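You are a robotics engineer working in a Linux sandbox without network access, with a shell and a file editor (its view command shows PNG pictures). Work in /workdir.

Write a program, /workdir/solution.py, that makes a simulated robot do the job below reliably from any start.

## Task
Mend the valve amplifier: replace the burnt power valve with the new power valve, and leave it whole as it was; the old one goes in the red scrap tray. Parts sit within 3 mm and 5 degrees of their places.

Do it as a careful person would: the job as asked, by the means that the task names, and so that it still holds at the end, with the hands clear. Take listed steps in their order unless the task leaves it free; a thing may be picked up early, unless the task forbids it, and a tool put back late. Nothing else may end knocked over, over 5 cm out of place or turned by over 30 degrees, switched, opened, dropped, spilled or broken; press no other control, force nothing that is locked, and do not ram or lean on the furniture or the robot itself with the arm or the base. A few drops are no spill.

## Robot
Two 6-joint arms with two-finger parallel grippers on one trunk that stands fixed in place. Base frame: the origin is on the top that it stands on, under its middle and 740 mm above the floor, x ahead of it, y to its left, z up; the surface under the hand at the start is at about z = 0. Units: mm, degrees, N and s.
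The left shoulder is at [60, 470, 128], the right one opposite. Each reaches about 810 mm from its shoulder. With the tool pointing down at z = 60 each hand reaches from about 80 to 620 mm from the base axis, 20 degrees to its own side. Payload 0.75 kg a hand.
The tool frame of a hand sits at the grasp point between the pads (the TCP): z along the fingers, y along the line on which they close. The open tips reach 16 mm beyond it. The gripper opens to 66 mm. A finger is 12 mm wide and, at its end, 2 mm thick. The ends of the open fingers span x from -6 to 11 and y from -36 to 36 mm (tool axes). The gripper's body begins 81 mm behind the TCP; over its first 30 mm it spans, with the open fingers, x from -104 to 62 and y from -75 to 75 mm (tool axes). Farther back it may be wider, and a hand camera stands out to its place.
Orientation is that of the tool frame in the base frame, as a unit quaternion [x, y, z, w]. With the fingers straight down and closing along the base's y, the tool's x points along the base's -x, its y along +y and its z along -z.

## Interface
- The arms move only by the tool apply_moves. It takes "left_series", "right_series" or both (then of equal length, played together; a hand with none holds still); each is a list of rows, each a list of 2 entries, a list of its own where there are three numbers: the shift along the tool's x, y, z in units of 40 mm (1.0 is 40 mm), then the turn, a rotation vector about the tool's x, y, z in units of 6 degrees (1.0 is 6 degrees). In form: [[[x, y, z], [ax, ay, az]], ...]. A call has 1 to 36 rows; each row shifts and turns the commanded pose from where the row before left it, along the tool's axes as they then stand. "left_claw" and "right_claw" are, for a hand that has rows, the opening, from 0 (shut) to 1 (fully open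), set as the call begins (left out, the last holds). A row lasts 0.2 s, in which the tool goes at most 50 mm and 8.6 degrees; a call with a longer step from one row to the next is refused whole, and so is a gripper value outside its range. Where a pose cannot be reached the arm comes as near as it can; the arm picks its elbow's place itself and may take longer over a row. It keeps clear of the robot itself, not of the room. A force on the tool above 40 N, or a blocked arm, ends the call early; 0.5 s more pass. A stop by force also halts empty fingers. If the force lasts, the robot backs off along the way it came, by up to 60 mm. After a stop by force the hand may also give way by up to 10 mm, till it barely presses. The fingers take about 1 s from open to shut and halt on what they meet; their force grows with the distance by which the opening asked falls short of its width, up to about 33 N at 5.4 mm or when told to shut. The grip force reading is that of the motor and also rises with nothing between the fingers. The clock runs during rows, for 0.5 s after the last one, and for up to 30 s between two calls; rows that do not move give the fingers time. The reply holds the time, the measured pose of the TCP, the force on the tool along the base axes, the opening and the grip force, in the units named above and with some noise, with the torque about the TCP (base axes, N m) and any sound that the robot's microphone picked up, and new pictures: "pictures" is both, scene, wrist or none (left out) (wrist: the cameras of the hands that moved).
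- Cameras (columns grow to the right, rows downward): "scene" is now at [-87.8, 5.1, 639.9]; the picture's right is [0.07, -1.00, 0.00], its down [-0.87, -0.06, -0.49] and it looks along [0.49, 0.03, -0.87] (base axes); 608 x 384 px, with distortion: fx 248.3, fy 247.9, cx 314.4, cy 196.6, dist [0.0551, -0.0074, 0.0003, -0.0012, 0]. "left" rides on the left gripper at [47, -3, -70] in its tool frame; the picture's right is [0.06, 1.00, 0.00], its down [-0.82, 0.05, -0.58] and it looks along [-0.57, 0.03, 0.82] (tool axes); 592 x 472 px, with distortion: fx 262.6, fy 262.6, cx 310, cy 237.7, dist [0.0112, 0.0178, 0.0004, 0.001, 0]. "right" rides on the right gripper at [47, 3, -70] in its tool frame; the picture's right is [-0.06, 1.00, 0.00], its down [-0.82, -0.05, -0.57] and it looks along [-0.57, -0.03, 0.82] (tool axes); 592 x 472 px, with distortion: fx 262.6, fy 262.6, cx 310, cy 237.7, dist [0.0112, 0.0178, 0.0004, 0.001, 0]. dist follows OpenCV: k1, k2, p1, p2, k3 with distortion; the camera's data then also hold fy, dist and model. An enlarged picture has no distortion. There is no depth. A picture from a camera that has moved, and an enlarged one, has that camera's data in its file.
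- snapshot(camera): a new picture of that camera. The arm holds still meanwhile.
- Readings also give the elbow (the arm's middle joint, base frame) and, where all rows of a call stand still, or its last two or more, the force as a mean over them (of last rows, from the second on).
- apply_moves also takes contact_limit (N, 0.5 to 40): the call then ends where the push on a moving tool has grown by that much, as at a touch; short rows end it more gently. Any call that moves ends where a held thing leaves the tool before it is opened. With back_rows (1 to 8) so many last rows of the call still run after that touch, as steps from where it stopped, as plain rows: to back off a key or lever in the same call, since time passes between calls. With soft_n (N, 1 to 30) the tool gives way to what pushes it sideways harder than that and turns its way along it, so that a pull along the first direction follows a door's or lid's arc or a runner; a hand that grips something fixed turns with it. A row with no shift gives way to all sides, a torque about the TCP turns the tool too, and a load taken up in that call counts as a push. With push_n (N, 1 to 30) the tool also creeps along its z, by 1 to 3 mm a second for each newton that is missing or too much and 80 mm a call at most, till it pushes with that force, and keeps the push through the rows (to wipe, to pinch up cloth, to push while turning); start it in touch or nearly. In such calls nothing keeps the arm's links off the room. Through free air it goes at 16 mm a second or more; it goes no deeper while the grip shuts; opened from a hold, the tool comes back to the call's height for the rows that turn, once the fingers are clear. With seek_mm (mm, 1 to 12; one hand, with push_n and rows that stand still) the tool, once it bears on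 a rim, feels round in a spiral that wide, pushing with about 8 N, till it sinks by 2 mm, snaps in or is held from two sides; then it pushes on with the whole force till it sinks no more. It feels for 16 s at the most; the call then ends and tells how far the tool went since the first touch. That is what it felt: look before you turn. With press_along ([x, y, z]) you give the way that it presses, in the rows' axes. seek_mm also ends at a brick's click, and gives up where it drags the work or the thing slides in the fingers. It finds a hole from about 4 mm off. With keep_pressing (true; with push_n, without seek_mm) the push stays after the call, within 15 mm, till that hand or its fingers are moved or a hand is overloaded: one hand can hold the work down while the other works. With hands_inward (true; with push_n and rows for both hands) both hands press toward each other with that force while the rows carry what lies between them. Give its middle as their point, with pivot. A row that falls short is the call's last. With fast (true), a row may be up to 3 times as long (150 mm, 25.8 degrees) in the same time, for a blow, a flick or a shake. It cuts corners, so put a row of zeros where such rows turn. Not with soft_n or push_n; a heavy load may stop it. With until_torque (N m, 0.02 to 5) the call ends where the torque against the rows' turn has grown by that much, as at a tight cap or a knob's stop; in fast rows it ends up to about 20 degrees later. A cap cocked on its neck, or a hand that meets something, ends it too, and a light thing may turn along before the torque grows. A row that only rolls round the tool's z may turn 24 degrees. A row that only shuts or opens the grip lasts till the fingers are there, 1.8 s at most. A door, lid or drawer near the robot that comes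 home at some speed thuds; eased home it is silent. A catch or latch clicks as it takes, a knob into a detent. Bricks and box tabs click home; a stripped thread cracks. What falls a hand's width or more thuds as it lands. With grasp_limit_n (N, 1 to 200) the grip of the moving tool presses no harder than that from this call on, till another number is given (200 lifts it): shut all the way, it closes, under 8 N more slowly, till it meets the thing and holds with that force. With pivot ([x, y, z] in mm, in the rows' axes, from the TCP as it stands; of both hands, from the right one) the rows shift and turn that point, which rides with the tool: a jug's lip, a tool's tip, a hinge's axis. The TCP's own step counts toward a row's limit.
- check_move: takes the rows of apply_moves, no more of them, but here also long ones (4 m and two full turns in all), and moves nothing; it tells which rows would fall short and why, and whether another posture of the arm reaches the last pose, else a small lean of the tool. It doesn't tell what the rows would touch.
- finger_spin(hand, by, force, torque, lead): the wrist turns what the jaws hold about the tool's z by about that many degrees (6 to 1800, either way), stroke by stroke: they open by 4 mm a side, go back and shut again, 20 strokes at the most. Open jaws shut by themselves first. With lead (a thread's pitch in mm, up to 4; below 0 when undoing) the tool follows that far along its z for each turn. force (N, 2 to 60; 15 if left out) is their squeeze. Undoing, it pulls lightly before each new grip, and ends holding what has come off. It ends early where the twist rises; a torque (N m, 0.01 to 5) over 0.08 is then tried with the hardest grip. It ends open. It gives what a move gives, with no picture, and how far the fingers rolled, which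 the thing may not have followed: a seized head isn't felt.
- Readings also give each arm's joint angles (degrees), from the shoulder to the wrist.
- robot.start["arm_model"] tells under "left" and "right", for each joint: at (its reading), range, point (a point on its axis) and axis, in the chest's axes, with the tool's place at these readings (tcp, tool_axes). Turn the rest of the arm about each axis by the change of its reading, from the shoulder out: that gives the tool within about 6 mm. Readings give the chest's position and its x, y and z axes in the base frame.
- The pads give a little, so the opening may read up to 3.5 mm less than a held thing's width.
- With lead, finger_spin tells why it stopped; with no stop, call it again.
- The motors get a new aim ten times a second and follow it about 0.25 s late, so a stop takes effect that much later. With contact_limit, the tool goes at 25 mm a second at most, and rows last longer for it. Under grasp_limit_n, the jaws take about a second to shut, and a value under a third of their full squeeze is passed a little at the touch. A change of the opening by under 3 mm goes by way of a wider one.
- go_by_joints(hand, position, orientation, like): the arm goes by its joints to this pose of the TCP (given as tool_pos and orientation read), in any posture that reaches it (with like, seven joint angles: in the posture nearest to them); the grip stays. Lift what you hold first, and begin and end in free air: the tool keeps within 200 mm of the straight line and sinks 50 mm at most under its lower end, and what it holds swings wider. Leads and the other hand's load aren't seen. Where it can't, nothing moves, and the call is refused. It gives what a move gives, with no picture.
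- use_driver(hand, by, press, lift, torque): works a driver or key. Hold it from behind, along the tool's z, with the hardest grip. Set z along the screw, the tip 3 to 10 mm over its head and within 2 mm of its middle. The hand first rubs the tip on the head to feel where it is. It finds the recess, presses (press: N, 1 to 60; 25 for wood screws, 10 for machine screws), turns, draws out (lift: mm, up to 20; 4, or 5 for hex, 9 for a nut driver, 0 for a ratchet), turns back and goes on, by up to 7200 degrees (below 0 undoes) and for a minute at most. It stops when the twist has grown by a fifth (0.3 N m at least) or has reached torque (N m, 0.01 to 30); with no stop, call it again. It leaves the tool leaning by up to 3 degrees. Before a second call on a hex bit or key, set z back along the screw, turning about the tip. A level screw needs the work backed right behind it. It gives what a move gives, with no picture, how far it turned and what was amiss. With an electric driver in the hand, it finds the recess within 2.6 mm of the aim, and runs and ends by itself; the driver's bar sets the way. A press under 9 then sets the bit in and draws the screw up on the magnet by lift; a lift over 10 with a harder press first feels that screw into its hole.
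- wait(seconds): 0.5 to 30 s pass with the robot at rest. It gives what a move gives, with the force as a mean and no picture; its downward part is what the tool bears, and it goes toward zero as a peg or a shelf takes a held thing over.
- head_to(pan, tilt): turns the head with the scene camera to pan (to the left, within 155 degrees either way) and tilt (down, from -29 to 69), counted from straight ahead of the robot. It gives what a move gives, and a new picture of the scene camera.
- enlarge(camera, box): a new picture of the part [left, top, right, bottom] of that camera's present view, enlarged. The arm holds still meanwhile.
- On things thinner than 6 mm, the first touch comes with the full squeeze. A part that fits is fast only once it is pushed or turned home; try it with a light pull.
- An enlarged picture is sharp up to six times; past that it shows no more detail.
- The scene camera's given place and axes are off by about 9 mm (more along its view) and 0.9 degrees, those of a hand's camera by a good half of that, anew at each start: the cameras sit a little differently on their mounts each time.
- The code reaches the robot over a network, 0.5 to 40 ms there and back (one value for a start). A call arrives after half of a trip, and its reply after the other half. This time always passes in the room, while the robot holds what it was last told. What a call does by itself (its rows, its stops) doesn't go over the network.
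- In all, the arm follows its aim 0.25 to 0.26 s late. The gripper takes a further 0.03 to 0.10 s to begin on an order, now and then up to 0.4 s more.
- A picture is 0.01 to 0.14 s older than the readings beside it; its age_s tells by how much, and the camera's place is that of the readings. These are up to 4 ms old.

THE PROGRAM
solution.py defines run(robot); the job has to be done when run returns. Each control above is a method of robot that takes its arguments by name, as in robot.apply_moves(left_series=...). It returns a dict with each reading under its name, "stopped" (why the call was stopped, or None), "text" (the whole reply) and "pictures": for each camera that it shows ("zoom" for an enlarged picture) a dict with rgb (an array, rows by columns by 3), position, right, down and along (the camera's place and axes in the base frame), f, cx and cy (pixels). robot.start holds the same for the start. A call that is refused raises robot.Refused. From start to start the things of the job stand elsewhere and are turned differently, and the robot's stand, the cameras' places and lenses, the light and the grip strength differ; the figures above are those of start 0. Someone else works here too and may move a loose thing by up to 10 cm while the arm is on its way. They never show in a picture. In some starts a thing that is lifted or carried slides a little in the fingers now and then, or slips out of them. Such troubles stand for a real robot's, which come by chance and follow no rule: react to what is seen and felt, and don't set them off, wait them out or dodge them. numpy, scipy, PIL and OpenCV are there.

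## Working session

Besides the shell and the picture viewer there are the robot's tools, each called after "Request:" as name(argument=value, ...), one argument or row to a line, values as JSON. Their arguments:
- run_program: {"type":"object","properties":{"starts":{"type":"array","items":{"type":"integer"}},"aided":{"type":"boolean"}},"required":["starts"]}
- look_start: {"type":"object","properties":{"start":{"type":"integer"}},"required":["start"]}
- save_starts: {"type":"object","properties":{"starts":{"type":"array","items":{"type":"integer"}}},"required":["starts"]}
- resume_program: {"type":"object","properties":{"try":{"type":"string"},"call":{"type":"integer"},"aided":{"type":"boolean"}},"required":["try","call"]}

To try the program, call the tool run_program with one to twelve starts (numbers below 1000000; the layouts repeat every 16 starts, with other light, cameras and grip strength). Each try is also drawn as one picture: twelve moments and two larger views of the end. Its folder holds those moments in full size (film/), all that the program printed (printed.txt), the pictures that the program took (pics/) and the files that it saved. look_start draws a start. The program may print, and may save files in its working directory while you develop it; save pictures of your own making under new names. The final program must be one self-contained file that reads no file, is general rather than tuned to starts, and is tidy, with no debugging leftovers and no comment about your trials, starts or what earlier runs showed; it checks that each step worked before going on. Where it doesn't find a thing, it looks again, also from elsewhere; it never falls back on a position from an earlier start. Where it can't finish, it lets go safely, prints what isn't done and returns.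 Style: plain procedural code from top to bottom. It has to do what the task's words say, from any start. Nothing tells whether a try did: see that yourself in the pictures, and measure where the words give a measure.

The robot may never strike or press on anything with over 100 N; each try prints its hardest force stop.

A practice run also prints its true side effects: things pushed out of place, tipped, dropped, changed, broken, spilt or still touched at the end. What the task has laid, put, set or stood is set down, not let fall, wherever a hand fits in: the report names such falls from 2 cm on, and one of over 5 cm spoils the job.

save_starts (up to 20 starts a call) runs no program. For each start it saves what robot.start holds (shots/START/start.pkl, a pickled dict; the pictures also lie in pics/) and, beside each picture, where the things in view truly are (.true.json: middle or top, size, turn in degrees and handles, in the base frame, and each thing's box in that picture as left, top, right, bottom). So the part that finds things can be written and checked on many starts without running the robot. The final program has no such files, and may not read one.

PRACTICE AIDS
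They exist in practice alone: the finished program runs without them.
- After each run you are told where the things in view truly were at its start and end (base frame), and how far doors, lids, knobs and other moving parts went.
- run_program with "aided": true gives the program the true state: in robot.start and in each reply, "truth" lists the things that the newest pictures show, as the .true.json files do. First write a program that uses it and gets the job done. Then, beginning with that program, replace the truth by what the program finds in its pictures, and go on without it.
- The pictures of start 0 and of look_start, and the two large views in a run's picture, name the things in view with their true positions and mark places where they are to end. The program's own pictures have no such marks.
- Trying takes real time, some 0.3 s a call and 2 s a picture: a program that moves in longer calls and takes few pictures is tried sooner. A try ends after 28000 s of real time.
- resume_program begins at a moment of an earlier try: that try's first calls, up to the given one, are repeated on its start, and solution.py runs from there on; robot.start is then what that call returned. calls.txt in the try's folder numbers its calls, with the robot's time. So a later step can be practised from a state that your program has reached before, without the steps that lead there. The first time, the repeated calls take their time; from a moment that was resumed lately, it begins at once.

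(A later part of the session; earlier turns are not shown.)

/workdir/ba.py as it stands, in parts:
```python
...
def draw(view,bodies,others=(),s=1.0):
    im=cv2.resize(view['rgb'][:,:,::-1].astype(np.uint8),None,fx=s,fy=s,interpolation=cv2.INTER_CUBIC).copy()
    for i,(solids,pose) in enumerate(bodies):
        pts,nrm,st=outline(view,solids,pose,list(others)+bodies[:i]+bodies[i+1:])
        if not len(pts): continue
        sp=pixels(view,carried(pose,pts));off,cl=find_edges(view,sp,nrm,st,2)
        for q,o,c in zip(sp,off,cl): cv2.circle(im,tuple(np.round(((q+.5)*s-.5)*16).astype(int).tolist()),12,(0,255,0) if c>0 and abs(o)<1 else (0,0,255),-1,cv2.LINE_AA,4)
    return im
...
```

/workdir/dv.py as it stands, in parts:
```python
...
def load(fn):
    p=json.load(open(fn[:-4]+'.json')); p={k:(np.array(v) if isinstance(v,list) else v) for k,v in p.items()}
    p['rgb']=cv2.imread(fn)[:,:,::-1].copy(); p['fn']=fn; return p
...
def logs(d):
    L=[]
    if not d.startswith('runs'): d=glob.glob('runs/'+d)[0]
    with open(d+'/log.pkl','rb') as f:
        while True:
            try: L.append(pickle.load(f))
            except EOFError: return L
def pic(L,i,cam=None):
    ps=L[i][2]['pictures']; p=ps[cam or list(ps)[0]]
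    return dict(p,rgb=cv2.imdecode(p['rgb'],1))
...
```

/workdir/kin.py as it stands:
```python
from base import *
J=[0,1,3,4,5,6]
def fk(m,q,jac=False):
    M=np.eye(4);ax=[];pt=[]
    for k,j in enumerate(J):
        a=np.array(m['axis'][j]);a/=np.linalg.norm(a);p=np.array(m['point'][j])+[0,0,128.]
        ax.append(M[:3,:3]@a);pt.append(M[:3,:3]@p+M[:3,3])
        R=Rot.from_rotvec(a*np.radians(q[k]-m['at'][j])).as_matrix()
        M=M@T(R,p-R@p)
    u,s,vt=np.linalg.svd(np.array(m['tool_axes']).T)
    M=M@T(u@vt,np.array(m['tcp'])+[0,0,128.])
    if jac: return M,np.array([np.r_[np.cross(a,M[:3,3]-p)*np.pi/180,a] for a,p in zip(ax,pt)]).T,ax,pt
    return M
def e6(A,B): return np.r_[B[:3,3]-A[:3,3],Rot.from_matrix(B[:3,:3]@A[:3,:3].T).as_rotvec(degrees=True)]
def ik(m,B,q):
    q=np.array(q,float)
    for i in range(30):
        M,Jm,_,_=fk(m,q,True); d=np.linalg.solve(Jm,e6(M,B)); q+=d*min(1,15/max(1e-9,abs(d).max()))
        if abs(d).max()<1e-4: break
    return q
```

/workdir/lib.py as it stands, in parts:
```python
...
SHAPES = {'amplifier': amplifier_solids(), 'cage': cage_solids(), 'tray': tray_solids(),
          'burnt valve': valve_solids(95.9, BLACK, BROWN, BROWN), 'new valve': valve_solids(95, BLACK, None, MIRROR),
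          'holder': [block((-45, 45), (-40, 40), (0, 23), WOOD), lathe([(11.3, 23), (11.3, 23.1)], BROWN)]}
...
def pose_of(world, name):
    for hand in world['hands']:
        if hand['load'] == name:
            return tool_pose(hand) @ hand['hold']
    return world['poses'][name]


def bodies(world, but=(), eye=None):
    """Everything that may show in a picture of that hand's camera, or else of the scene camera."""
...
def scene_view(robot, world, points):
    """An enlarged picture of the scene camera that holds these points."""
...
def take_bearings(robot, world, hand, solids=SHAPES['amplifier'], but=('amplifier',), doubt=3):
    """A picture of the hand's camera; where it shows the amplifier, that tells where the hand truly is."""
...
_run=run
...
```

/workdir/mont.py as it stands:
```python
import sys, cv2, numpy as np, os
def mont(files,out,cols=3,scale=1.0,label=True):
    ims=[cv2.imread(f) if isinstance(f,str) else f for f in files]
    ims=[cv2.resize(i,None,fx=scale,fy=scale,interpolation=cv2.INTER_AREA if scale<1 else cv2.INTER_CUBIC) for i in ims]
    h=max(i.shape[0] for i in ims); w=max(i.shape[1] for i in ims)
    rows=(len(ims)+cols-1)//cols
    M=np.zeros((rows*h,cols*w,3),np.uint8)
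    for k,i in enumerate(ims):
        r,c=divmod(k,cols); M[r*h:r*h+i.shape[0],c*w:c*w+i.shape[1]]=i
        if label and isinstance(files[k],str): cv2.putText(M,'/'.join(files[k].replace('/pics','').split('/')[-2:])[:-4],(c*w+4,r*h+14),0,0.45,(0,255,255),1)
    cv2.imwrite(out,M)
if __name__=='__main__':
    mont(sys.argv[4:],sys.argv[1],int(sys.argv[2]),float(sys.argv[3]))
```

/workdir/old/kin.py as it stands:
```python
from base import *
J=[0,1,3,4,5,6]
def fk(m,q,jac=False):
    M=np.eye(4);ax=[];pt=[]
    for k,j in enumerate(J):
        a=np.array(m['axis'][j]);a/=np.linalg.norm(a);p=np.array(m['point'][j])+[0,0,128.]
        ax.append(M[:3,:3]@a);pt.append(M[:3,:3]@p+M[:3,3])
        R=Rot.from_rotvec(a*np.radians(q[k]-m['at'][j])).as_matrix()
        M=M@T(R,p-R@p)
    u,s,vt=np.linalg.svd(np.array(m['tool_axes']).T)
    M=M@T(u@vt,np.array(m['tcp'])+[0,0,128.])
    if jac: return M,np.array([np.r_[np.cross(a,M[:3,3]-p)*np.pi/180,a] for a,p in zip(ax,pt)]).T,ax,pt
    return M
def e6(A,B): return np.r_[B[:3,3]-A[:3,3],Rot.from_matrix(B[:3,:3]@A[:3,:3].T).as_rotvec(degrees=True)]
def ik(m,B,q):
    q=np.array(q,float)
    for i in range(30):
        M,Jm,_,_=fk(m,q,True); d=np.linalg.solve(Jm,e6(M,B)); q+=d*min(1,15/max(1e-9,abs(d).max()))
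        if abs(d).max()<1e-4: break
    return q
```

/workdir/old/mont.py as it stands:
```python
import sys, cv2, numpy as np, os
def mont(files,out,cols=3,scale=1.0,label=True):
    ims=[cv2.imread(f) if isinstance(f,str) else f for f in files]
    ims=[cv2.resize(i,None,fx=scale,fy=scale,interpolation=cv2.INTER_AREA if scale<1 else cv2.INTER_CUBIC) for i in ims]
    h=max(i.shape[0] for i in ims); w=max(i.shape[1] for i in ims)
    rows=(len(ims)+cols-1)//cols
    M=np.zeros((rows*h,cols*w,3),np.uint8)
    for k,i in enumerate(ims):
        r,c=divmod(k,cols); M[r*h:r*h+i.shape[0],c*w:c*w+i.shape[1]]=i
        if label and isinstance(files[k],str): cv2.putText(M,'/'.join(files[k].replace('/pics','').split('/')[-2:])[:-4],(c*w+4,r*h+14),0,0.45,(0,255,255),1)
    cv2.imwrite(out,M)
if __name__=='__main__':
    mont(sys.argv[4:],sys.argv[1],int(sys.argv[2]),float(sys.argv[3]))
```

Request:
run_program(
  starts=[2,7,10,13,14,15],
  aided=true,
)

```text
start 2: the program ran to its end; ended at 355 s after 163 calls; force stops 0; side effects: none; picture: runs/011_start2/film.png
truly, at the start (base frame, mm): grey valve amplifier middle [238.0, -41.0, 67.0], turned -90.0 degrees; red driver valve middle [193.0, 19.0, 90.0], turned -90.0 degrees; new power valve middle [107.0, 38.0, 46.0], turned 133.0 degrees; brown rectifier valve middle [193.0, -101.0, 94.0], turned -90.0 degrees; black valve cage middle [193.0, -41.0, 118.0], turned -90.0 degrees; burnt power valve middle [193.0, -41.0, 98.0], turned -90.0 degrees; red scrap tray top [70.0, 229.0, 4.0], turned -59.0 degrees; red scrap tray middle [70.0, 229.0, 15.0], turned -59.0 degrees; wooden valve holder middle [123.0, -308.0, 12.0], turned -121.0 degrees; blue polishing cloth middle [472.0, 388.0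, 1.0], its own corners [[344.0, 519.0, 2.0], [339.0, 270.0, 1.0], [592.0, 262.0, 1.0], [596.0, 512.0, 1.0]], 100% lying open
truly, at the end (base frame, mm): grey valve amplifier middle [238.0, -41.0, 67.0], turned -90.0 degrees; red driver valve middle [193.0, 19.0, 90.0], turned -90.0 degrees; new power valve middle [193.0, -41.0, 98.0], turned -90.0 degrees; brown rectifier valve middle [193.0, -101.0, 94.0], turned -90.0 degrees; black valve cage middle [193.0, -41.0, 118.0], turned -90.0 degrees; burnt power valve middle [64.0, 219.0, 19.0], turned 57.0 degrees; red scrap tray top [70.0, 229.0, 4.0], turned -59.0 degrees; red t-shirt middle [512.0, -473.0, 44.0], its own corners (two of the hem, then the upper outer ends) [[418.0, -480.0, 3.0], [522.0, -454.0, 2.0], [431.0, -601.0, 12.0], [443.0, -413.0, 1.0]], the middle of its top edge [622.0, -505.0, 5.0], 12% lying open; blue polishing cloth middle [472.0, 388.0, 1.0], its own corners [[344.0, 519.0, 2.0], [339.0, 270.0, 1.0], [592.0, 262.0, 1.0], [596.0, 512.0, 1.0]], 100% lying open; wooden valve holder middle [123.0, -308.0, 12.0], turned -121.0 degrees; red scrap tray middle [70.0, 229.0, 15.0], turned -59.0 degrees

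start 7: the program ran to its end; ended at 368 s after 163 calls; force stops 0; side effects: none; picture: runs/011_start7/film.png
truly, at the start (base frame, mm): grey valve amplifier middle [256.0, -116.0, 67.0], turned -98.0 degrees; red driver valve middle [220.0, -50.0, 90.0], turned -98.0 degrees; new power valve middle [262.0, -434.0, 46.0], turned -31.0 degrees; brown rectifier valve middle [203.0, -169.0, 94.0], turned -98.0 degrees; black valve cage middle [211.0, -110.0, 118.0], turned -98.0 degrees; burnt power valve middle [211.0, -110.0, 98.0], turned -98.0 degrees; red scrap tray top [120.0, 151.0, 4.0], turned -82.0 degrees; red t-shirt middle [512.0, -523.0, 44.0], its own corners (two of the hem, then the upper outer ends) [[418.0, -530.0, 3.0], [522.0, -504.0, 2.0], [431.0, -651.0, 12.0], [443.0, -463.0, 1.0]], the middle of its top edge [622.0, -555.0, 5.0], 12% lying open; blue polishing cloth middle [472.0, 338.0, 1.0], its own corners [[344.0, 469.0, 2.0], [339.0, 220.0, 1.0], [592.0, 212.0, 1.0], [596.0, 462.0, 1.0]], 100% lying open; wooden valve holder middle [181.0, -364.0, 12.0], turned -91.0 degrees
truly, at the end (base frame, mm): grey valve amplifier middle [256.0, -116.0, 67.0], turned -98.0 degrees; red driver valve middle [220.0, -50.0, 90.0], turned -98.0 degrees; new power valve middle [211.0, -110.0, 98.0], turned -98.0 degrees; brown rectifier valve middle [203.0, -169.0, 94.0], turned -98.0 degrees; black valve cage middle [211.0, -110.0, 118.0], turned -98.0 degrees; burnt power valve middle [115.0, 154.0, 20.0], turned 18.0 degrees; red scrap tray top [120.0, 151.0, 4.0], turned -82.0 degrees; wooden valve holder middle [181.0, -364.0, 12.0], turned -91.0 degrees; red t-shirt middle [512.0, -523.0, 44.0], its own corners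 (two of the hem, then the upper outer ends) [[418.0, -530.0, 3.0], [522.0, -504.0, 2.0], [431.0, -651.0, 12.0], [443.0, -463.0, 1.0]], the middle of its top edge [622.0, -555.0, 5.0], 12% lying open; blue polishing cloth middle [472.0, 338.0, 1.0], its own corners [[344.0, 469.0, 2.0], [339.0, 220.0, 1.0], [592.0, 212.0, 1.0], [596.0, 462.0, 1.0]], 100% lying open; red scrap tray middle [120.0, 151.0, 15.0], turned -82.0 degrees

start 10: the program ran to its end; ended at 210 s after 86 calls; force stops 0; side effects: va burnt is still touched; picture: runs/011_start10/film.png
truly, at the start (base frame, mm): grey valve amplifier middle [255.0, -69.0, 67.0], turned -167.0 degrees; red driver valve middle [303.0, -12.0, 90.0], turned -167.0 degrees; new power valve middle [194.0, -315.0, 46.0], turned -157.0 degrees; brown rectifier valve middle [186.0, -39.0, 94.0], turned -167.0 degrees; black valve cage middle [245.0, -26.0, 118.0], turned -167.0 degrees; burnt power valve middle [245.0, -26.0, 98.0], turned -167.0 degrees; red scrap tray top [127.0, 244.0, 4.0], turned -101.0 degrees; wooden valve holder middle [116.0, -278.0, 12.0], turned -84.0 degrees; red scrap tray middle [127.0, 244.0, 15.0], turned -101.0 degrees; red t-shirt middle [512.0, -423.0, 44.0], its own corners (two of the hem, then the upper outer ends) [[418.0, -430.0, 3.0], [522.0, -404.0, 2.0], [431.0, -551.0, 12.0], [443.0, -363.0, 1.0]], the middle of its top edge [622.0, -455.0, 5.0], 12% lying open
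truly, at the end (base frame, mm): grey valve amplifier middle [255.0, -69.0, 67.0], turned -167.0 degrees; red driver valve middle [303.0, -12.0, 90.0], turned -167.0 degrees; new power valve middle [194.0, -315.0, 46.0], turned -157.0 degrees; brown rectifier valve middle [186.0, -39.0, 94.0], turned -167.0 degrees; black valve cage middle [419.0, -251.0, 56.0], turned -167.0 degrees; burnt power valve middle [121.0, 242.0, 123.0], turned -141.0 degrees; red scrap tray middle [127.0, 244.0, 15.0], turned -101.0 degrees; blue polishing cloth middle [472.0, 438.0, 1.0], its own corners [[344.0, 569.0, 2.0], [339.0, 320.0, 1.0], [592.0, 312.0, 1.0], [596.0, 562.0, 1.0]], 100% lying open
put the burnt valve in the tray the right arm stopped short (out of reach)
put the burnt valve in the tray the right arm stopped short (out of reach)

start 13: the program ran to its end; ended at 343 s after 144 calls; force stops 0; side effects: none; picture: runs/011_start13/film.png
truly, at the start (base frame, mm): grey valve amplifier middle [273.0, -19.0, 67.0], turned -112.0 degrees; red driver valve middle [255.0, 54.0, 90.0], turned -112.0 degrees; new power valve middle [33.0, -83.0, 46.0], turned -165.0 degrees; brown rectifier valve middle [209.0, -57.0, 94.0], turned -112.0 degrees; black valve cage middle [232.0, -2.0, 118.0], turned -112.0 degrees; burnt power valve middle [232.0, -2.0, 98.0], turned -112.0 degrees; red scrap tray top [167.0, 257.0, 4.0], turned -90.0 degrees; red t-shirt middle [512.0, -422.0, 44.0], its own corners (two of the hem, then the upper outer ends) [[418.0, -430.0, 3.0], [522.0, -404.0, 2.0], [431.0, -551.0, 12.0], [443.0, -363.0, 1.0]], the middle of its top edge [622.0, -454.0, 5.0], 12% lying open; red scrap tray middle [167.0, 257.0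, 15.0], turned -90.0 degrees; wooden valve holder middle [159.0, -289.0, 12.0], turned -81.0 degrees
truly, at the end (base frame, mm): grey valve amplifier middle [273.0, -19.0, 67.0], turned -112.0 degrees; red driver valve middle [255.0, 54.0, 90.0], turned -112.0 degrees; new power valve middle [33.0, -83.0, 46.0], turned -165.0 degrees; brown rectifier valve middle [209.0, -57.0, 94.0], turned -112.0 degrees; black valve cage middle [144.0, 53.0, 56.0], turned -113.0 degrees; burnt power valve middle [162.0, 252.0, 20.0], turned -41.0 degrees; red scrap tray top [167.0, 257.0, 4.0], turned -90.0 degrees; red t-shirt middle [512.0, -422.0, 44.0], its own corners (two of the hem, then the upper outer ends) [[418.0, -430.0, 3.0], [522.0, -404.0, 2.0], [431.0, -551.0, 12.0], [443.0, -363.0, 1.0]], the middle of its top edge [622.0, -454.0, 5.0], 12% lying open; blue polishing cloth middle [472.0, 438.0, 1.0], its own corners [[344.0, 569.0, 2.0], [339.0, 320.0, 1.0], [592.0, 313.0, 1.0], [596.0, 562.0, 1.0]], 100% lying open; wooden valve holder middle [159.0, -289.0, 12.0], turned -81.0 degrees; red scrap tray middle [167.0, 257.0, 15.0], turned -90.0 degrees
take the cage off the cage cannot be made out in the fingers
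plug in the new valve the new valve's stripe is nowhere to be seen
plug in the new valve the new valve's stripe is nowhere to be seen

start 14: the program ran to its end; ended at 510 s after 238 calls; force stops 0; side effects: none; picture: runs/011_start14/film.png
truly, at the start (base frame, mm): grey valve amplifier middle [225.0, -24.0, 67.0], turned -124.0 degrees; red driver valve middle [221.0, 51.0, 90.0], turned -124.0 degrees; new power valve middle [33.0, -255.0, 15.0], turned -95.0 degrees; brown rectifier valve middle [154.0, -48.0, 94.0], turned -124.0 degrees; black valve cage middle [187.0, 2.0, 118.0], turned -124.0 degrees; burnt power valve middle [187.0, 2.0, 98.0], turned -124.0 degrees; red scrap tray top [201.0, 259.0, 4.0], turned -89.0 degrees; wooden valve holder middle [146.0, -260.0, 12.0], turned -85.0 degrees; red scrap tray middle [201.0, 259.0, 15.0], turned -89.0 degrees
truly, at the end (base frame, mm): grey valve amplifier middle [225.0, -24.0, 67.0], turned -124.0 degrees; red driver valve middle [221.0, 51.0, 90.0], turned -124.0 degrees; new power valve middle [187.0, 2.0, 98.0], turned -125.0 degrees; brown rectifier valve middle [154.0, -48.0, 94.0], turned -124.0 degrees; black valve cage middle [187.0, 2.0, 118.0], turned -124.0 degrees; burnt power valve middle [206.0, 249.0, 19.0], turned 156.0 degrees; red scrap tray top [201.0, 258.0, 4.0], turned -88.0 degrees; red t-shirt middle [512.0, -422.0, 44.0], its own corners (two of the hem, then the upper outer ends) [[418.0, -430.0, 3.0], [522.0, -404.0, 2.0], [431.0, -551.0, 12.0], [443.0, -363.0, 1.0]], the middle of its top edge [622.0, -454.0, 5.0], 12% lying open; blue polishing cloth middle [472.0, 438.0, 1.0], its own corners [[344.0, 569.0, 2.0], [339.0, 320.0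, 1.0], [592.0, 313.0, 1.0], [596.0, 562.0, 1.0]], 100% lying open; red scrap tray middle [201.0, 258.0, 15.0], turned -88.0 degrees; wooden valve holder middle [145.0, -260.0, 12.0], turned -85.0 degrees

start 15: the program ran to its end; ended at 227 s after 92 calls; force stops 0; side effects: va burnt is still touched; picture: runs/011_start15/film.png
truly, at the start (base frame, mm): grey valve amplifier middle [277.0, -22.0, 67.0], turned -120.0 degrees; red driver valve middle [267.0, 53.0, 90.0], turned -120.0 degrees; new power valve middle [240.0, -234.0, 46.0], turned -11.0 degrees; brown rectifier valve middle [208.0, -51.0, 94.0], turned -120.0 degrees; black valve cage middle [237.0, 1.0, 118.0], turned -120.0 degrees; burnt power valve middle [237.0, 1.0, 98.0], turned -120.0 degrees; red scrap tray top [133.0, 259.0, 4.0], turned -92.0 degrees; red scrap tray middle [133.0, 259.0, 15.0], turned -92.0 degrees; wooden valve holder middle [126.0, -267.0, 12.0], turned -84.0 degrees
truly, at the end (base frame, mm): grey valve amplifier middle [277.0, -22.0, 67.0], turned -120.0 degrees; red driver valve middle [267.0, 53.0, 90.0], turned -120.0 degrees; new power valve middle [240.0, -234.0, 46.0], turned -11.0 degrees; brown rectifier valve middle [208.0, -51.0, 94.0], turned -120.0 degrees; black valve cage middle [142.0, 42.0, 56.0], turned -120.0 degrees; burnt power valve middle [129.0, 254.0, 97.0], turned 70.0 degrees; red scrap tray top [133.0, 259.0, 4.0], turned -92.0 degrees; red scrap tray middle [133.0, 259.0, 15.0], turned -92.0 degrees; red t-shirt middle [512.0, -423.0, 44.0], its own corners (two of the hem, then the upper outer ends) [[418.0, -430.0, 3.0], [522.0, -404.0, 2.0], [431.0, -551.0, 12.0], [443.0, -363.0, 1.0]], the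 middle of its top edge [622.0, -455.0, 5.0], 12% lying open; wooden valve holder middle [126.0, -267.0, 12.0], turned -84.0 degrees; blue polishing cloth middle [472.0, 438.0, 1.0], its own corners [[344.0, 569.0, 2.0], [339.0, 320.0, 1.0], [592.0, 312.0, 1.0], [596.0, 562.0, 1.0]], 100% lying open
take the cage off the cage cannot be made out in the fingers
put the burnt valve in the tray the burnt valve cannot be made out in the fingers
put the burnt valve in the tray the burnt valve cannot be made out in the fingers
```

```bash
cd /workdir && cat > lg.sh <<'EOF'
#!/bin/sh
# lg.sh run from to [exclude]
awk -v a=$2 -v b=$3 '$1>=a && $1<=b' runs/$1/out.txt | grep -Ev "${4:-settle|colour}" | sed -E 's/([0-9]\.[0-9])[0-9]+/\1/g; s/\. / /g; s/-0 /0 /g' | tr -s ' ' | cut -c1-200
EOF
grep -h -B3 TROUBLE runs/011_start13/out.txt | head -4| tr -s ' '; echo; grep -h -B3 TROUBLE runs/011_start15/out.txt | head -9| tr -s ' '; echo; grep -h -B2 TROUBLE runs/011_start10/out.txt | head -3| tr -s ' '; grep -h choose runs/011_start10/out.txt; grep -h stripe runs/011_start13/out.txt | head -5
```

```text
62 travel right [ 490.31 -139.4 153.58] [ 37. 34. 56. 4. 81. -28.] [2 6 0] [ 1.44 -1.76 -1.7 ]
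63 fix [0.] [ 0. 0. 0. -0.84 5.13 -0.02] [20. 5.]
64 hold cage [0.34 1. ] [ 1.31 -0.37 1.94 0.14 -0.23 -0.15] [-0.35 -1.44 -2.38 -0.1 -0.15 0.15] [ 491.91 -143.36 35.97] ('T', [493, -133, 92], -112, 0)
64 TROUBLE the cage cannot be made out in the fingers

44 travel right [ 489.75 -169.92 153.73] [ 36. 25. 70. 3. 74. -28.] [2 6 0] [ 3.08 -0.58 1.87]
45 fix [0.] [ 0. 0. -0. -0.2 5.19 0.07] [20. 5.]
46 hold cage [0.36 0.99] [-0.4 0.93 6.03 -0.39 0.17 -0.32] [ 0.08 1.99 -2.48 -0.18 0.26 0.24] [ 493.95 -167.93 35.83] ('T', [477, -161, 93], -120, 0)
46 TROUBLE the cage cannot be made out in the fingers
--
77 colour tray 2.82
78 fix [0.6] [ 1.41 3.56 -2.57 -0.56 0.26 -0.49] [11.43 3.63]
79 hold burnt valve [0.28 0.58] [-3.32 1. 3.74 -0.15 -5.04 0.07] [-1.06 -0.14 -1.43 -0.65 0.21 0.27] [119.38 211.91 63.54] ('T', [128, 256, 86], 69, 64)
79 TROUBLE the burnt valve cannot be made out in the fingers

76 hold burnt valve [0.62 0.48] [-1.35 -0.49 4.61 0.71 -3.15 -0.38] [-0.17 1.93 -2.1 0.42 -0.02 0.17] [129.13 291. 74.09] ('T', [120, 244, 90], -102, 76)
77 ! apply_moves None ["right hand out of reach, approached as far as the arm can: row 11 (row 11: the arm would meet the robot's body; short by 22.0 mm and 2.0 degrees)"]
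77 TROUBLE the right arm stopped short (out of reach)
33 choose 12 [0]
54 choose 12 [0]
111 stripe -164.99 3.14
115 stripe -161.92 0.95
118 stripe 60.63 0.15
121 stripe 10.75 0.26
121 TROUBLE the new valve's stripe is nowhere to be seen
```

```bash
cd /workdir && grep -h " amp \[" runs/011_*/out.txt | tr -s ' '; cat > t4.py <<'EOF'
from dv import *
a=logs('011_start13');b=logs('011_start15')
mont([pic(L,i)['rgb'][:,:,::-1] for L,i in ((a,63),(a,64),(a,111),(b,78),(b,79),(a,115))],'v/m.png',3,.8)
EOF
python3 t4.py && echo ok
```

```text
12 amp [0.98] [ 251.67 -68.31 11.04 0.79 -0.77 -166.85] [ 255.28 -68.31 0. -0. -0. -166.85] ('T', [255, -69, 67], -167, 0)
12 amp [0.98] [ 275.24 -28.81 -11.87 -0.69 -0.42 -112.41] [ 271.36 -28.81 -0. -0. -0. -112.41] ('T', [273, -19, 67], -112, 0)
12 amp [0.98] [ 225.88 -27.34 0.78 0.33 0.6 -124.92] [ 226.13 -27.34 0. -0. -0. -124.92] ('T', [225, -24, 67], -124, 0)
12 amp [0.99] [ 290.12 -30.42 3.66 0.32 -1.79 -119.15] [ 291.32 -30.42 0. -0. -0. -119.17] ('T', [277, -22, 67], -120, 0)
12 amp [0.98] [232.75 -25.58 -13.69 0.02 0.63 -90.29] [228.3 -25.59 -0. -0. -0. -90.29] ('T', [238, -41, 67], -90, 0)
12 amp [0.98] [ 252.07 -113.65 -7.52 -0.28 0.15 -98.14] [ 249.61 -113.65 -0. -0. -0. -98.14] ('T', [256, -116, 67], -98, 0)
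ok
```

View /workdir/v/m.png

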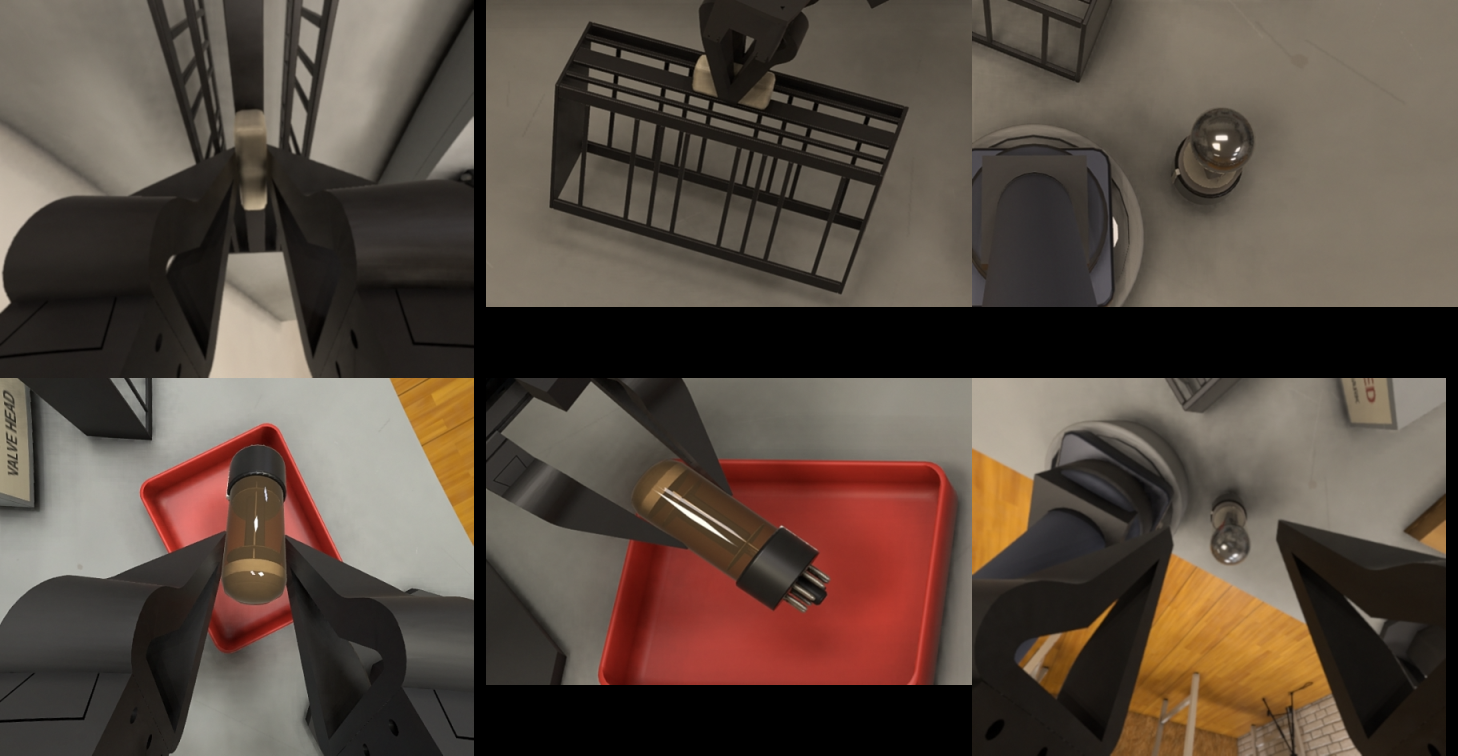

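```bash
cd /workdir && grep -h ==== runs/011_start14/out.txt | tail -2; a=$(grep -h "==== plug" runs/011_start14/out.txt | cut -d' ' -f1); sh lg.sh 011_start14 $a 215 'settle|colour|fix|spot' | cut -c1-170 | head -64
```

```text
116 ===== plug in the new valve 89.65
201 ===== put the cage back 101.89
116 close burnt valve [0.8] [189.6 204.9 20.3] ('T', [206, 249, 19], 156, 92)
116 ===== plug in the new valve 89.6
118 close new valve [0.7] [ 77.6 -259.6 16.5] ('T', [33, -255, 15], -95, 92)
118 choose 12 [0]
121 travel right [ 5.8 -255.7 76.3] [128 -2 132 -29 77 -40.] [0 0 0] [-0.6 0.4 -0.6]
122 check new valve [0.8] [ 0.8 1.7 -0.3 -0.0 -0.0 0.1 ] ('T', [33, -255, 15], -95, 92)
126 check new valve [0.7] [ 0.2 -0.1 -0.2 -0.0 -0.0 0.1] ('T', [33, -255, 15], -95, 92)
132 width 27.2 ('T', [33, -256, 15], -95, 92)
136 close holder [1.] [ 143.8 -263.1 -0.0] ('T', [146, -260, 12], -85, 0)
137 travel right [ 149.2 -263.0 119.9] [ 42 8 119 29 100 -155.] [0 6 2] [-0.5 0.4 -1.2]
139 close holder [1.] [ 143.8 -263.1 -0.0] ('T', [146, -260, 12], -85, 0)
140 travel right [ 149.2 -263.0 120.0] [ 42 8 119 29 100 -155.] [0 0 0] [-0.1 -0.2 -0.4 ]
142 hold new valve [0.6 0.4] [ 0.8 0.7 -4.3 -0.1 13.3 0.2] [-0.7 -0.1 -0.3 -0.1 0.8 -0.0] [ 147.8 -264.1 50.3] ('T', [146, -261, 96], -29, 2)
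142 stripe [-174.4 1.2] [-55.7 0.7]
143 check holder [0.7] [ 0.1 -0.2 -0.1 0 0 0.1] ('T', [146, -260, 12], -85, 0)
146 hold new valve [0.8 0.3] [-0.4 -0.4 3.0 0.4 -6.7 -0.9] [ 1.2 0.1 0.1 0.2 -1.7 -0.0] [ 139.9 -264.2 26.9] ('T', [152, -260, 73], -30, 16)
146 stripe [-172.4 1.2] [117.2 1.6]
150 hold new valve [0.8 0.3] [-0.2 -0.2 -0.4 0.2 0.1 -0.4] [ 0.4 0.0 0.1 0.0 -0.3 0 ] [ 143.9 -263.4 27.8] ('T', [150, -260, 74], -30, 9)
150 stripe [-173.3 1.1] [113.5 0.8]
151 lower 0 [-0.7 -0.0 1.8 0.1 0.3 0.2] 3.2
152 lower -4 [-1.8 0.0 1.5 0.0 0.8 0.0] 10.7
156 travel right [ 330 -400 290.] [ 16 -13 92 -1 101 11.] [0 0 0] [-0.8 -1.0 3.9]
158 close new valve [0.9] [ 142.6 -263.1 8.8] ('T', [144, -260, 55], -29, 0)
159 stripe 132.6 0.7
162 travel right [ 160.7 -283.8 143.8] [ 62 -25 131 -1 75 -74.] [0 0 0] [0.2 1.4 1.9]
163 check new valve [0.9] [ 0.5 0.0 0.0 -0.0 -0.0 0 ] ('T', [144, -260, 55], -29, 0)
163 stripe -32.5 2.1
165 travel right [ 168.2 -253.2 143.8] [ 64 -19 126 -1 73 -142.] [0 0 0] [ 0.3 -0.2 -2.1]
166 check new valve [1.] [ 0.0 0.1 -0.0 0.0 0 0 ] ('T', [144, -260, 55], -29, 0)
166 stripe -176.0 0.8
168 travel right [ 129.3 -287.3 143.8] [ 69 -28 133 -1 76 4.] [0 0 0] [0.2 1.0 2.1]
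169 check new valve [1.] [ 0.2 0.1 -0.0 -0.0 -0.0 0 ] ('T', [144, -260, 55], -29, 0)
169 stripe -29.7 6.4
169 choose 12 [0]
171 travel right [ 142.7 -260.5 137.7] [ 69 -22 130 -1 73 -41.] [0 0 0] [ 1.2 0.2 -2.1]
172 check new valve [0.9] [-0.1 -0.1 0.1 -0.0 -0.0 0 ] ('T', [144, -260, 55], -29, 0)
178 check new valve [0.9] [-0.1 0.3 -0.0 -0.0 -0.0 0 ] ('T', [144, -260, 55], -29, 0)
184 width 27.6 ('T', [144, -259, 56], -29, 1)
187 travel right [191.8 -1.0 179.6] [75 27 60 -1 93 60.] [0 6 4] [-0.4 0.5 -1.8]
189 hold new valve [0.7 0.9] [-1.4 -0.2 0.6 0.0 -0.7 0.0] [-0.0 0.0 -0.6 0.7 0.2 0.0] [189.7 -0.9 104.1] ('T', [188, 2, 150], -130, 0)
189 stripe [-8.1 3.6] [-5.5 5.7 ]
194 hold new valve [0.7 0.8] [-0.0 -0.2 -0.6 0.8 -0.2 0.0] [ 0.0 -0.2 0.1 -0.1 0.1 0 ] [189.8 -1.1 71.7] ('T', [188, 2, 117], -125, 0)
194 stripe [-1.3 3.5] [-0.0 5.7]
195 lower 0 [ 0.2 0.2 1.7 0.2 -0.0 -0.0] 2.6
196 ! apply_moves None ['heard: snap']
196 lower -6 [-0.1 0.6 0.3 0.5 -0.3 0.1] 3.0
200 travel right [ 330 -400 290.] [ 16 -13 92 -1 101 11.] [0 0 0] [-1 -1.2 3.3]
201 seated new valve [0.9] [-0.4 -0.0 0.8 0.1 0.0 0 ] ('T', [187, 2, 98], -125, 0)
201 ===== put the cage back 101.8
203 close cage [0.9] [459.6 197.8 -0.1 ] ('T', [455, 204, 56], -170, 0)
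203 choose 12 [0]
205 travel left [462.2 198.0 167.4 ] [34 23 69 1 85 48.] [0 0 0] [-1.5 -2.5 -3.7]
206 check cage [0.9] [-1.8 2.3 -0.9 -0.1 0.0 -0.0] ('T', [455, 204, 56], -170, 0)
210 check cage [1.] [ 0.2 0.1 -0.0 -0.0 0.0 -0.0] ('T', [455, 204, 56], -170, 0)
214 width 11.8 ('T', [455, 204, 56], -170, 0)
```

```bash
cd /workdir && cat > rp.py <<'EOF'
"""Replays a logged run with its own code and stores the world before each check."""
from dv import *
import importlib.util, copy, os, sys, tempfile
class Done(BaseException): pass
class Replay:
    Refused=KeyError
    def __init__(s,L,n=0): s.L=L;s.n=n;s.start=s.get(0)
    def get(s,i):
        o=dict(s.L[i][2])
        if o.get('pictures'): o['pictures']={c:pic(s.L,i,c) for c in o['pictures']}
        return o
    def __getattr__(s,name):
        def f(**k):
            s.n+=1
            if s.n>=len(s.L) or s.L[s.n][0]!=name: raise Done((s.n,name))
            return s.get(s.n)
        return f
def truth(L,i,name):
    key={'amplifier':'grey valve amp','cage':'black valve cage','holder':'wooden','tray':'red scrap'}.get(name,name.split()[0])
    for j in range(min(i,len(L)-1),-1,-1):
        for t in L[j][2].get('truth') or []:
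            if t['name'].startswith(key) and 'size' in t and 'centre' in t: return t['centre'],t['yaw'],t['tilt']
def states(run):
    d=os.path.abspath('runs/'+run);fn=d+'/states.pkl'
    if not os.path.exists(fn):
        L=logs(run);cwd=os.getcwd();os.chdir(tempfile.mkdtemp())
        sp=importlib.util.spec_from_file_location('s',d+'/solution.py');m=importlib.util.module_from_spec(sp);sp.loader.exec_module(m)
        r=Replay(L);out=[];m.print=lambda *a:None
        def hook(n):
            g=getattr(m,n)
            def f(robot,world,*a,**k):
                w,a2=copy.deepcopy((world,a));w['overview']['rgb']=w['overview']['rgb'].astype(np.uint8);out.append((n,r.n,w,a2));return g(robot,world,*a,**k)
            setattr(m,n,f)
        for n in ('check_hold','check_place','is_seated'): hook(n)
        try: m._run(r)
        except Done as e: print('ended',e)
        os.chdir(cwd);pickle.dump(out,open(fn,'wb'))
    return pickle.load(open(fn,'rb'))
if __name__=='__main__':
    from multiprocessing import Pool
    Pool(6).map(states,[os.path.basename(d) for d in glob.glob('runs/'+sys.argv[1])])
EOF
nproc; time OMP_NUM_THREADS=1 OPENBLAS_NUM_THREADS=1 python3 rp.py '011*' && cat > t5.py <<'EOF'
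from rp import *
from ba import draw
import lib
from lib import *
lib.note=lambda *a:None
ims=[]
for run,ns in (('011_start14',(140,148,192)),):
  L=logs(run)
  for f,n,w,a in states(run):
    if f=='check_hold' and n in ns:
        h=a[0];r=Replay(L,n);v=take_bearings(r,w,h);s=scene_view(r,w,np.zeros((2,3)));name=h['load'];P=pose_of(w,name)
        ims.append((draw(v,[(SHAPES[name],P)],bodies(w,[name],h),1.6)[60:560,240:760],draw(s,[(SHAPES[name],P)],bodies(w,[name]))[:,40:560]))
mont([i[0] for i in ims]+[i[1] for i in ims],'v/m.png',3)
EOF
python3 t5.py && echo ok
```

```text
2multiprocessing.pool.RemoteTraceback: 
"""
Traceback (most recent call last):
  File "/workdir/rp.py", line 35, in states
    try: m._run(r)
         ~~~~~~^^^
  File "/workdir/runs/011_start15/solution.py", line 1139, in run
    note('=====', title, _tm.process_time()); _pk.dump(world, open(f'world{_N[0]}.pkl', 'wb'))  #DEV
    ~~~~^^^^^^^^^^^^^^^^^^^^^^^^^^^^^^^^^^^^
  File "/workdir/runs/011_start15/solution.py", line 1177, in note
    print(_N[0],*[round(float(x),2) if isinstance(x,(float,np.floating)) else x for x in a],file=f)
    ~~~~~^^^^^^^^^^^^^^^^^^^^^^^^^^^^^^^^^^^^^^^^^^^^^^^^^^^^^^^^^^^^^^^^^^^^^^^^^^^^^^^^^^^^^^^^^^
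TypeError: states.<locals>.<lambda>() got an unexpected keyword argument 'file'
"""

The above exception was the direct cause of the following exception:

Traceback (most recent call last):
  File "/workdir/rp.py", line 41, in <module>
    Pool(6).map(states,[os.path.basename(d) for d in glob.glob('runs/'+sys.argv[1])])
    ~~~~~~~~~~~^^^^^^^^^^^^^^^^^^^^^^^^^^^^^^^^^^^^^^^^^^^^^^^^^^^^^^^^^^^^^^^^^^^^^^
TypeError: states.<locals>.<lambda>() got an unexpected keyword argument 'file'

real	0m1.714s
user	0m1.730s
sys	0m0.372s
python3.13: can't open file '/workdir/t5.py': [Errno 2] No such file or directory
```

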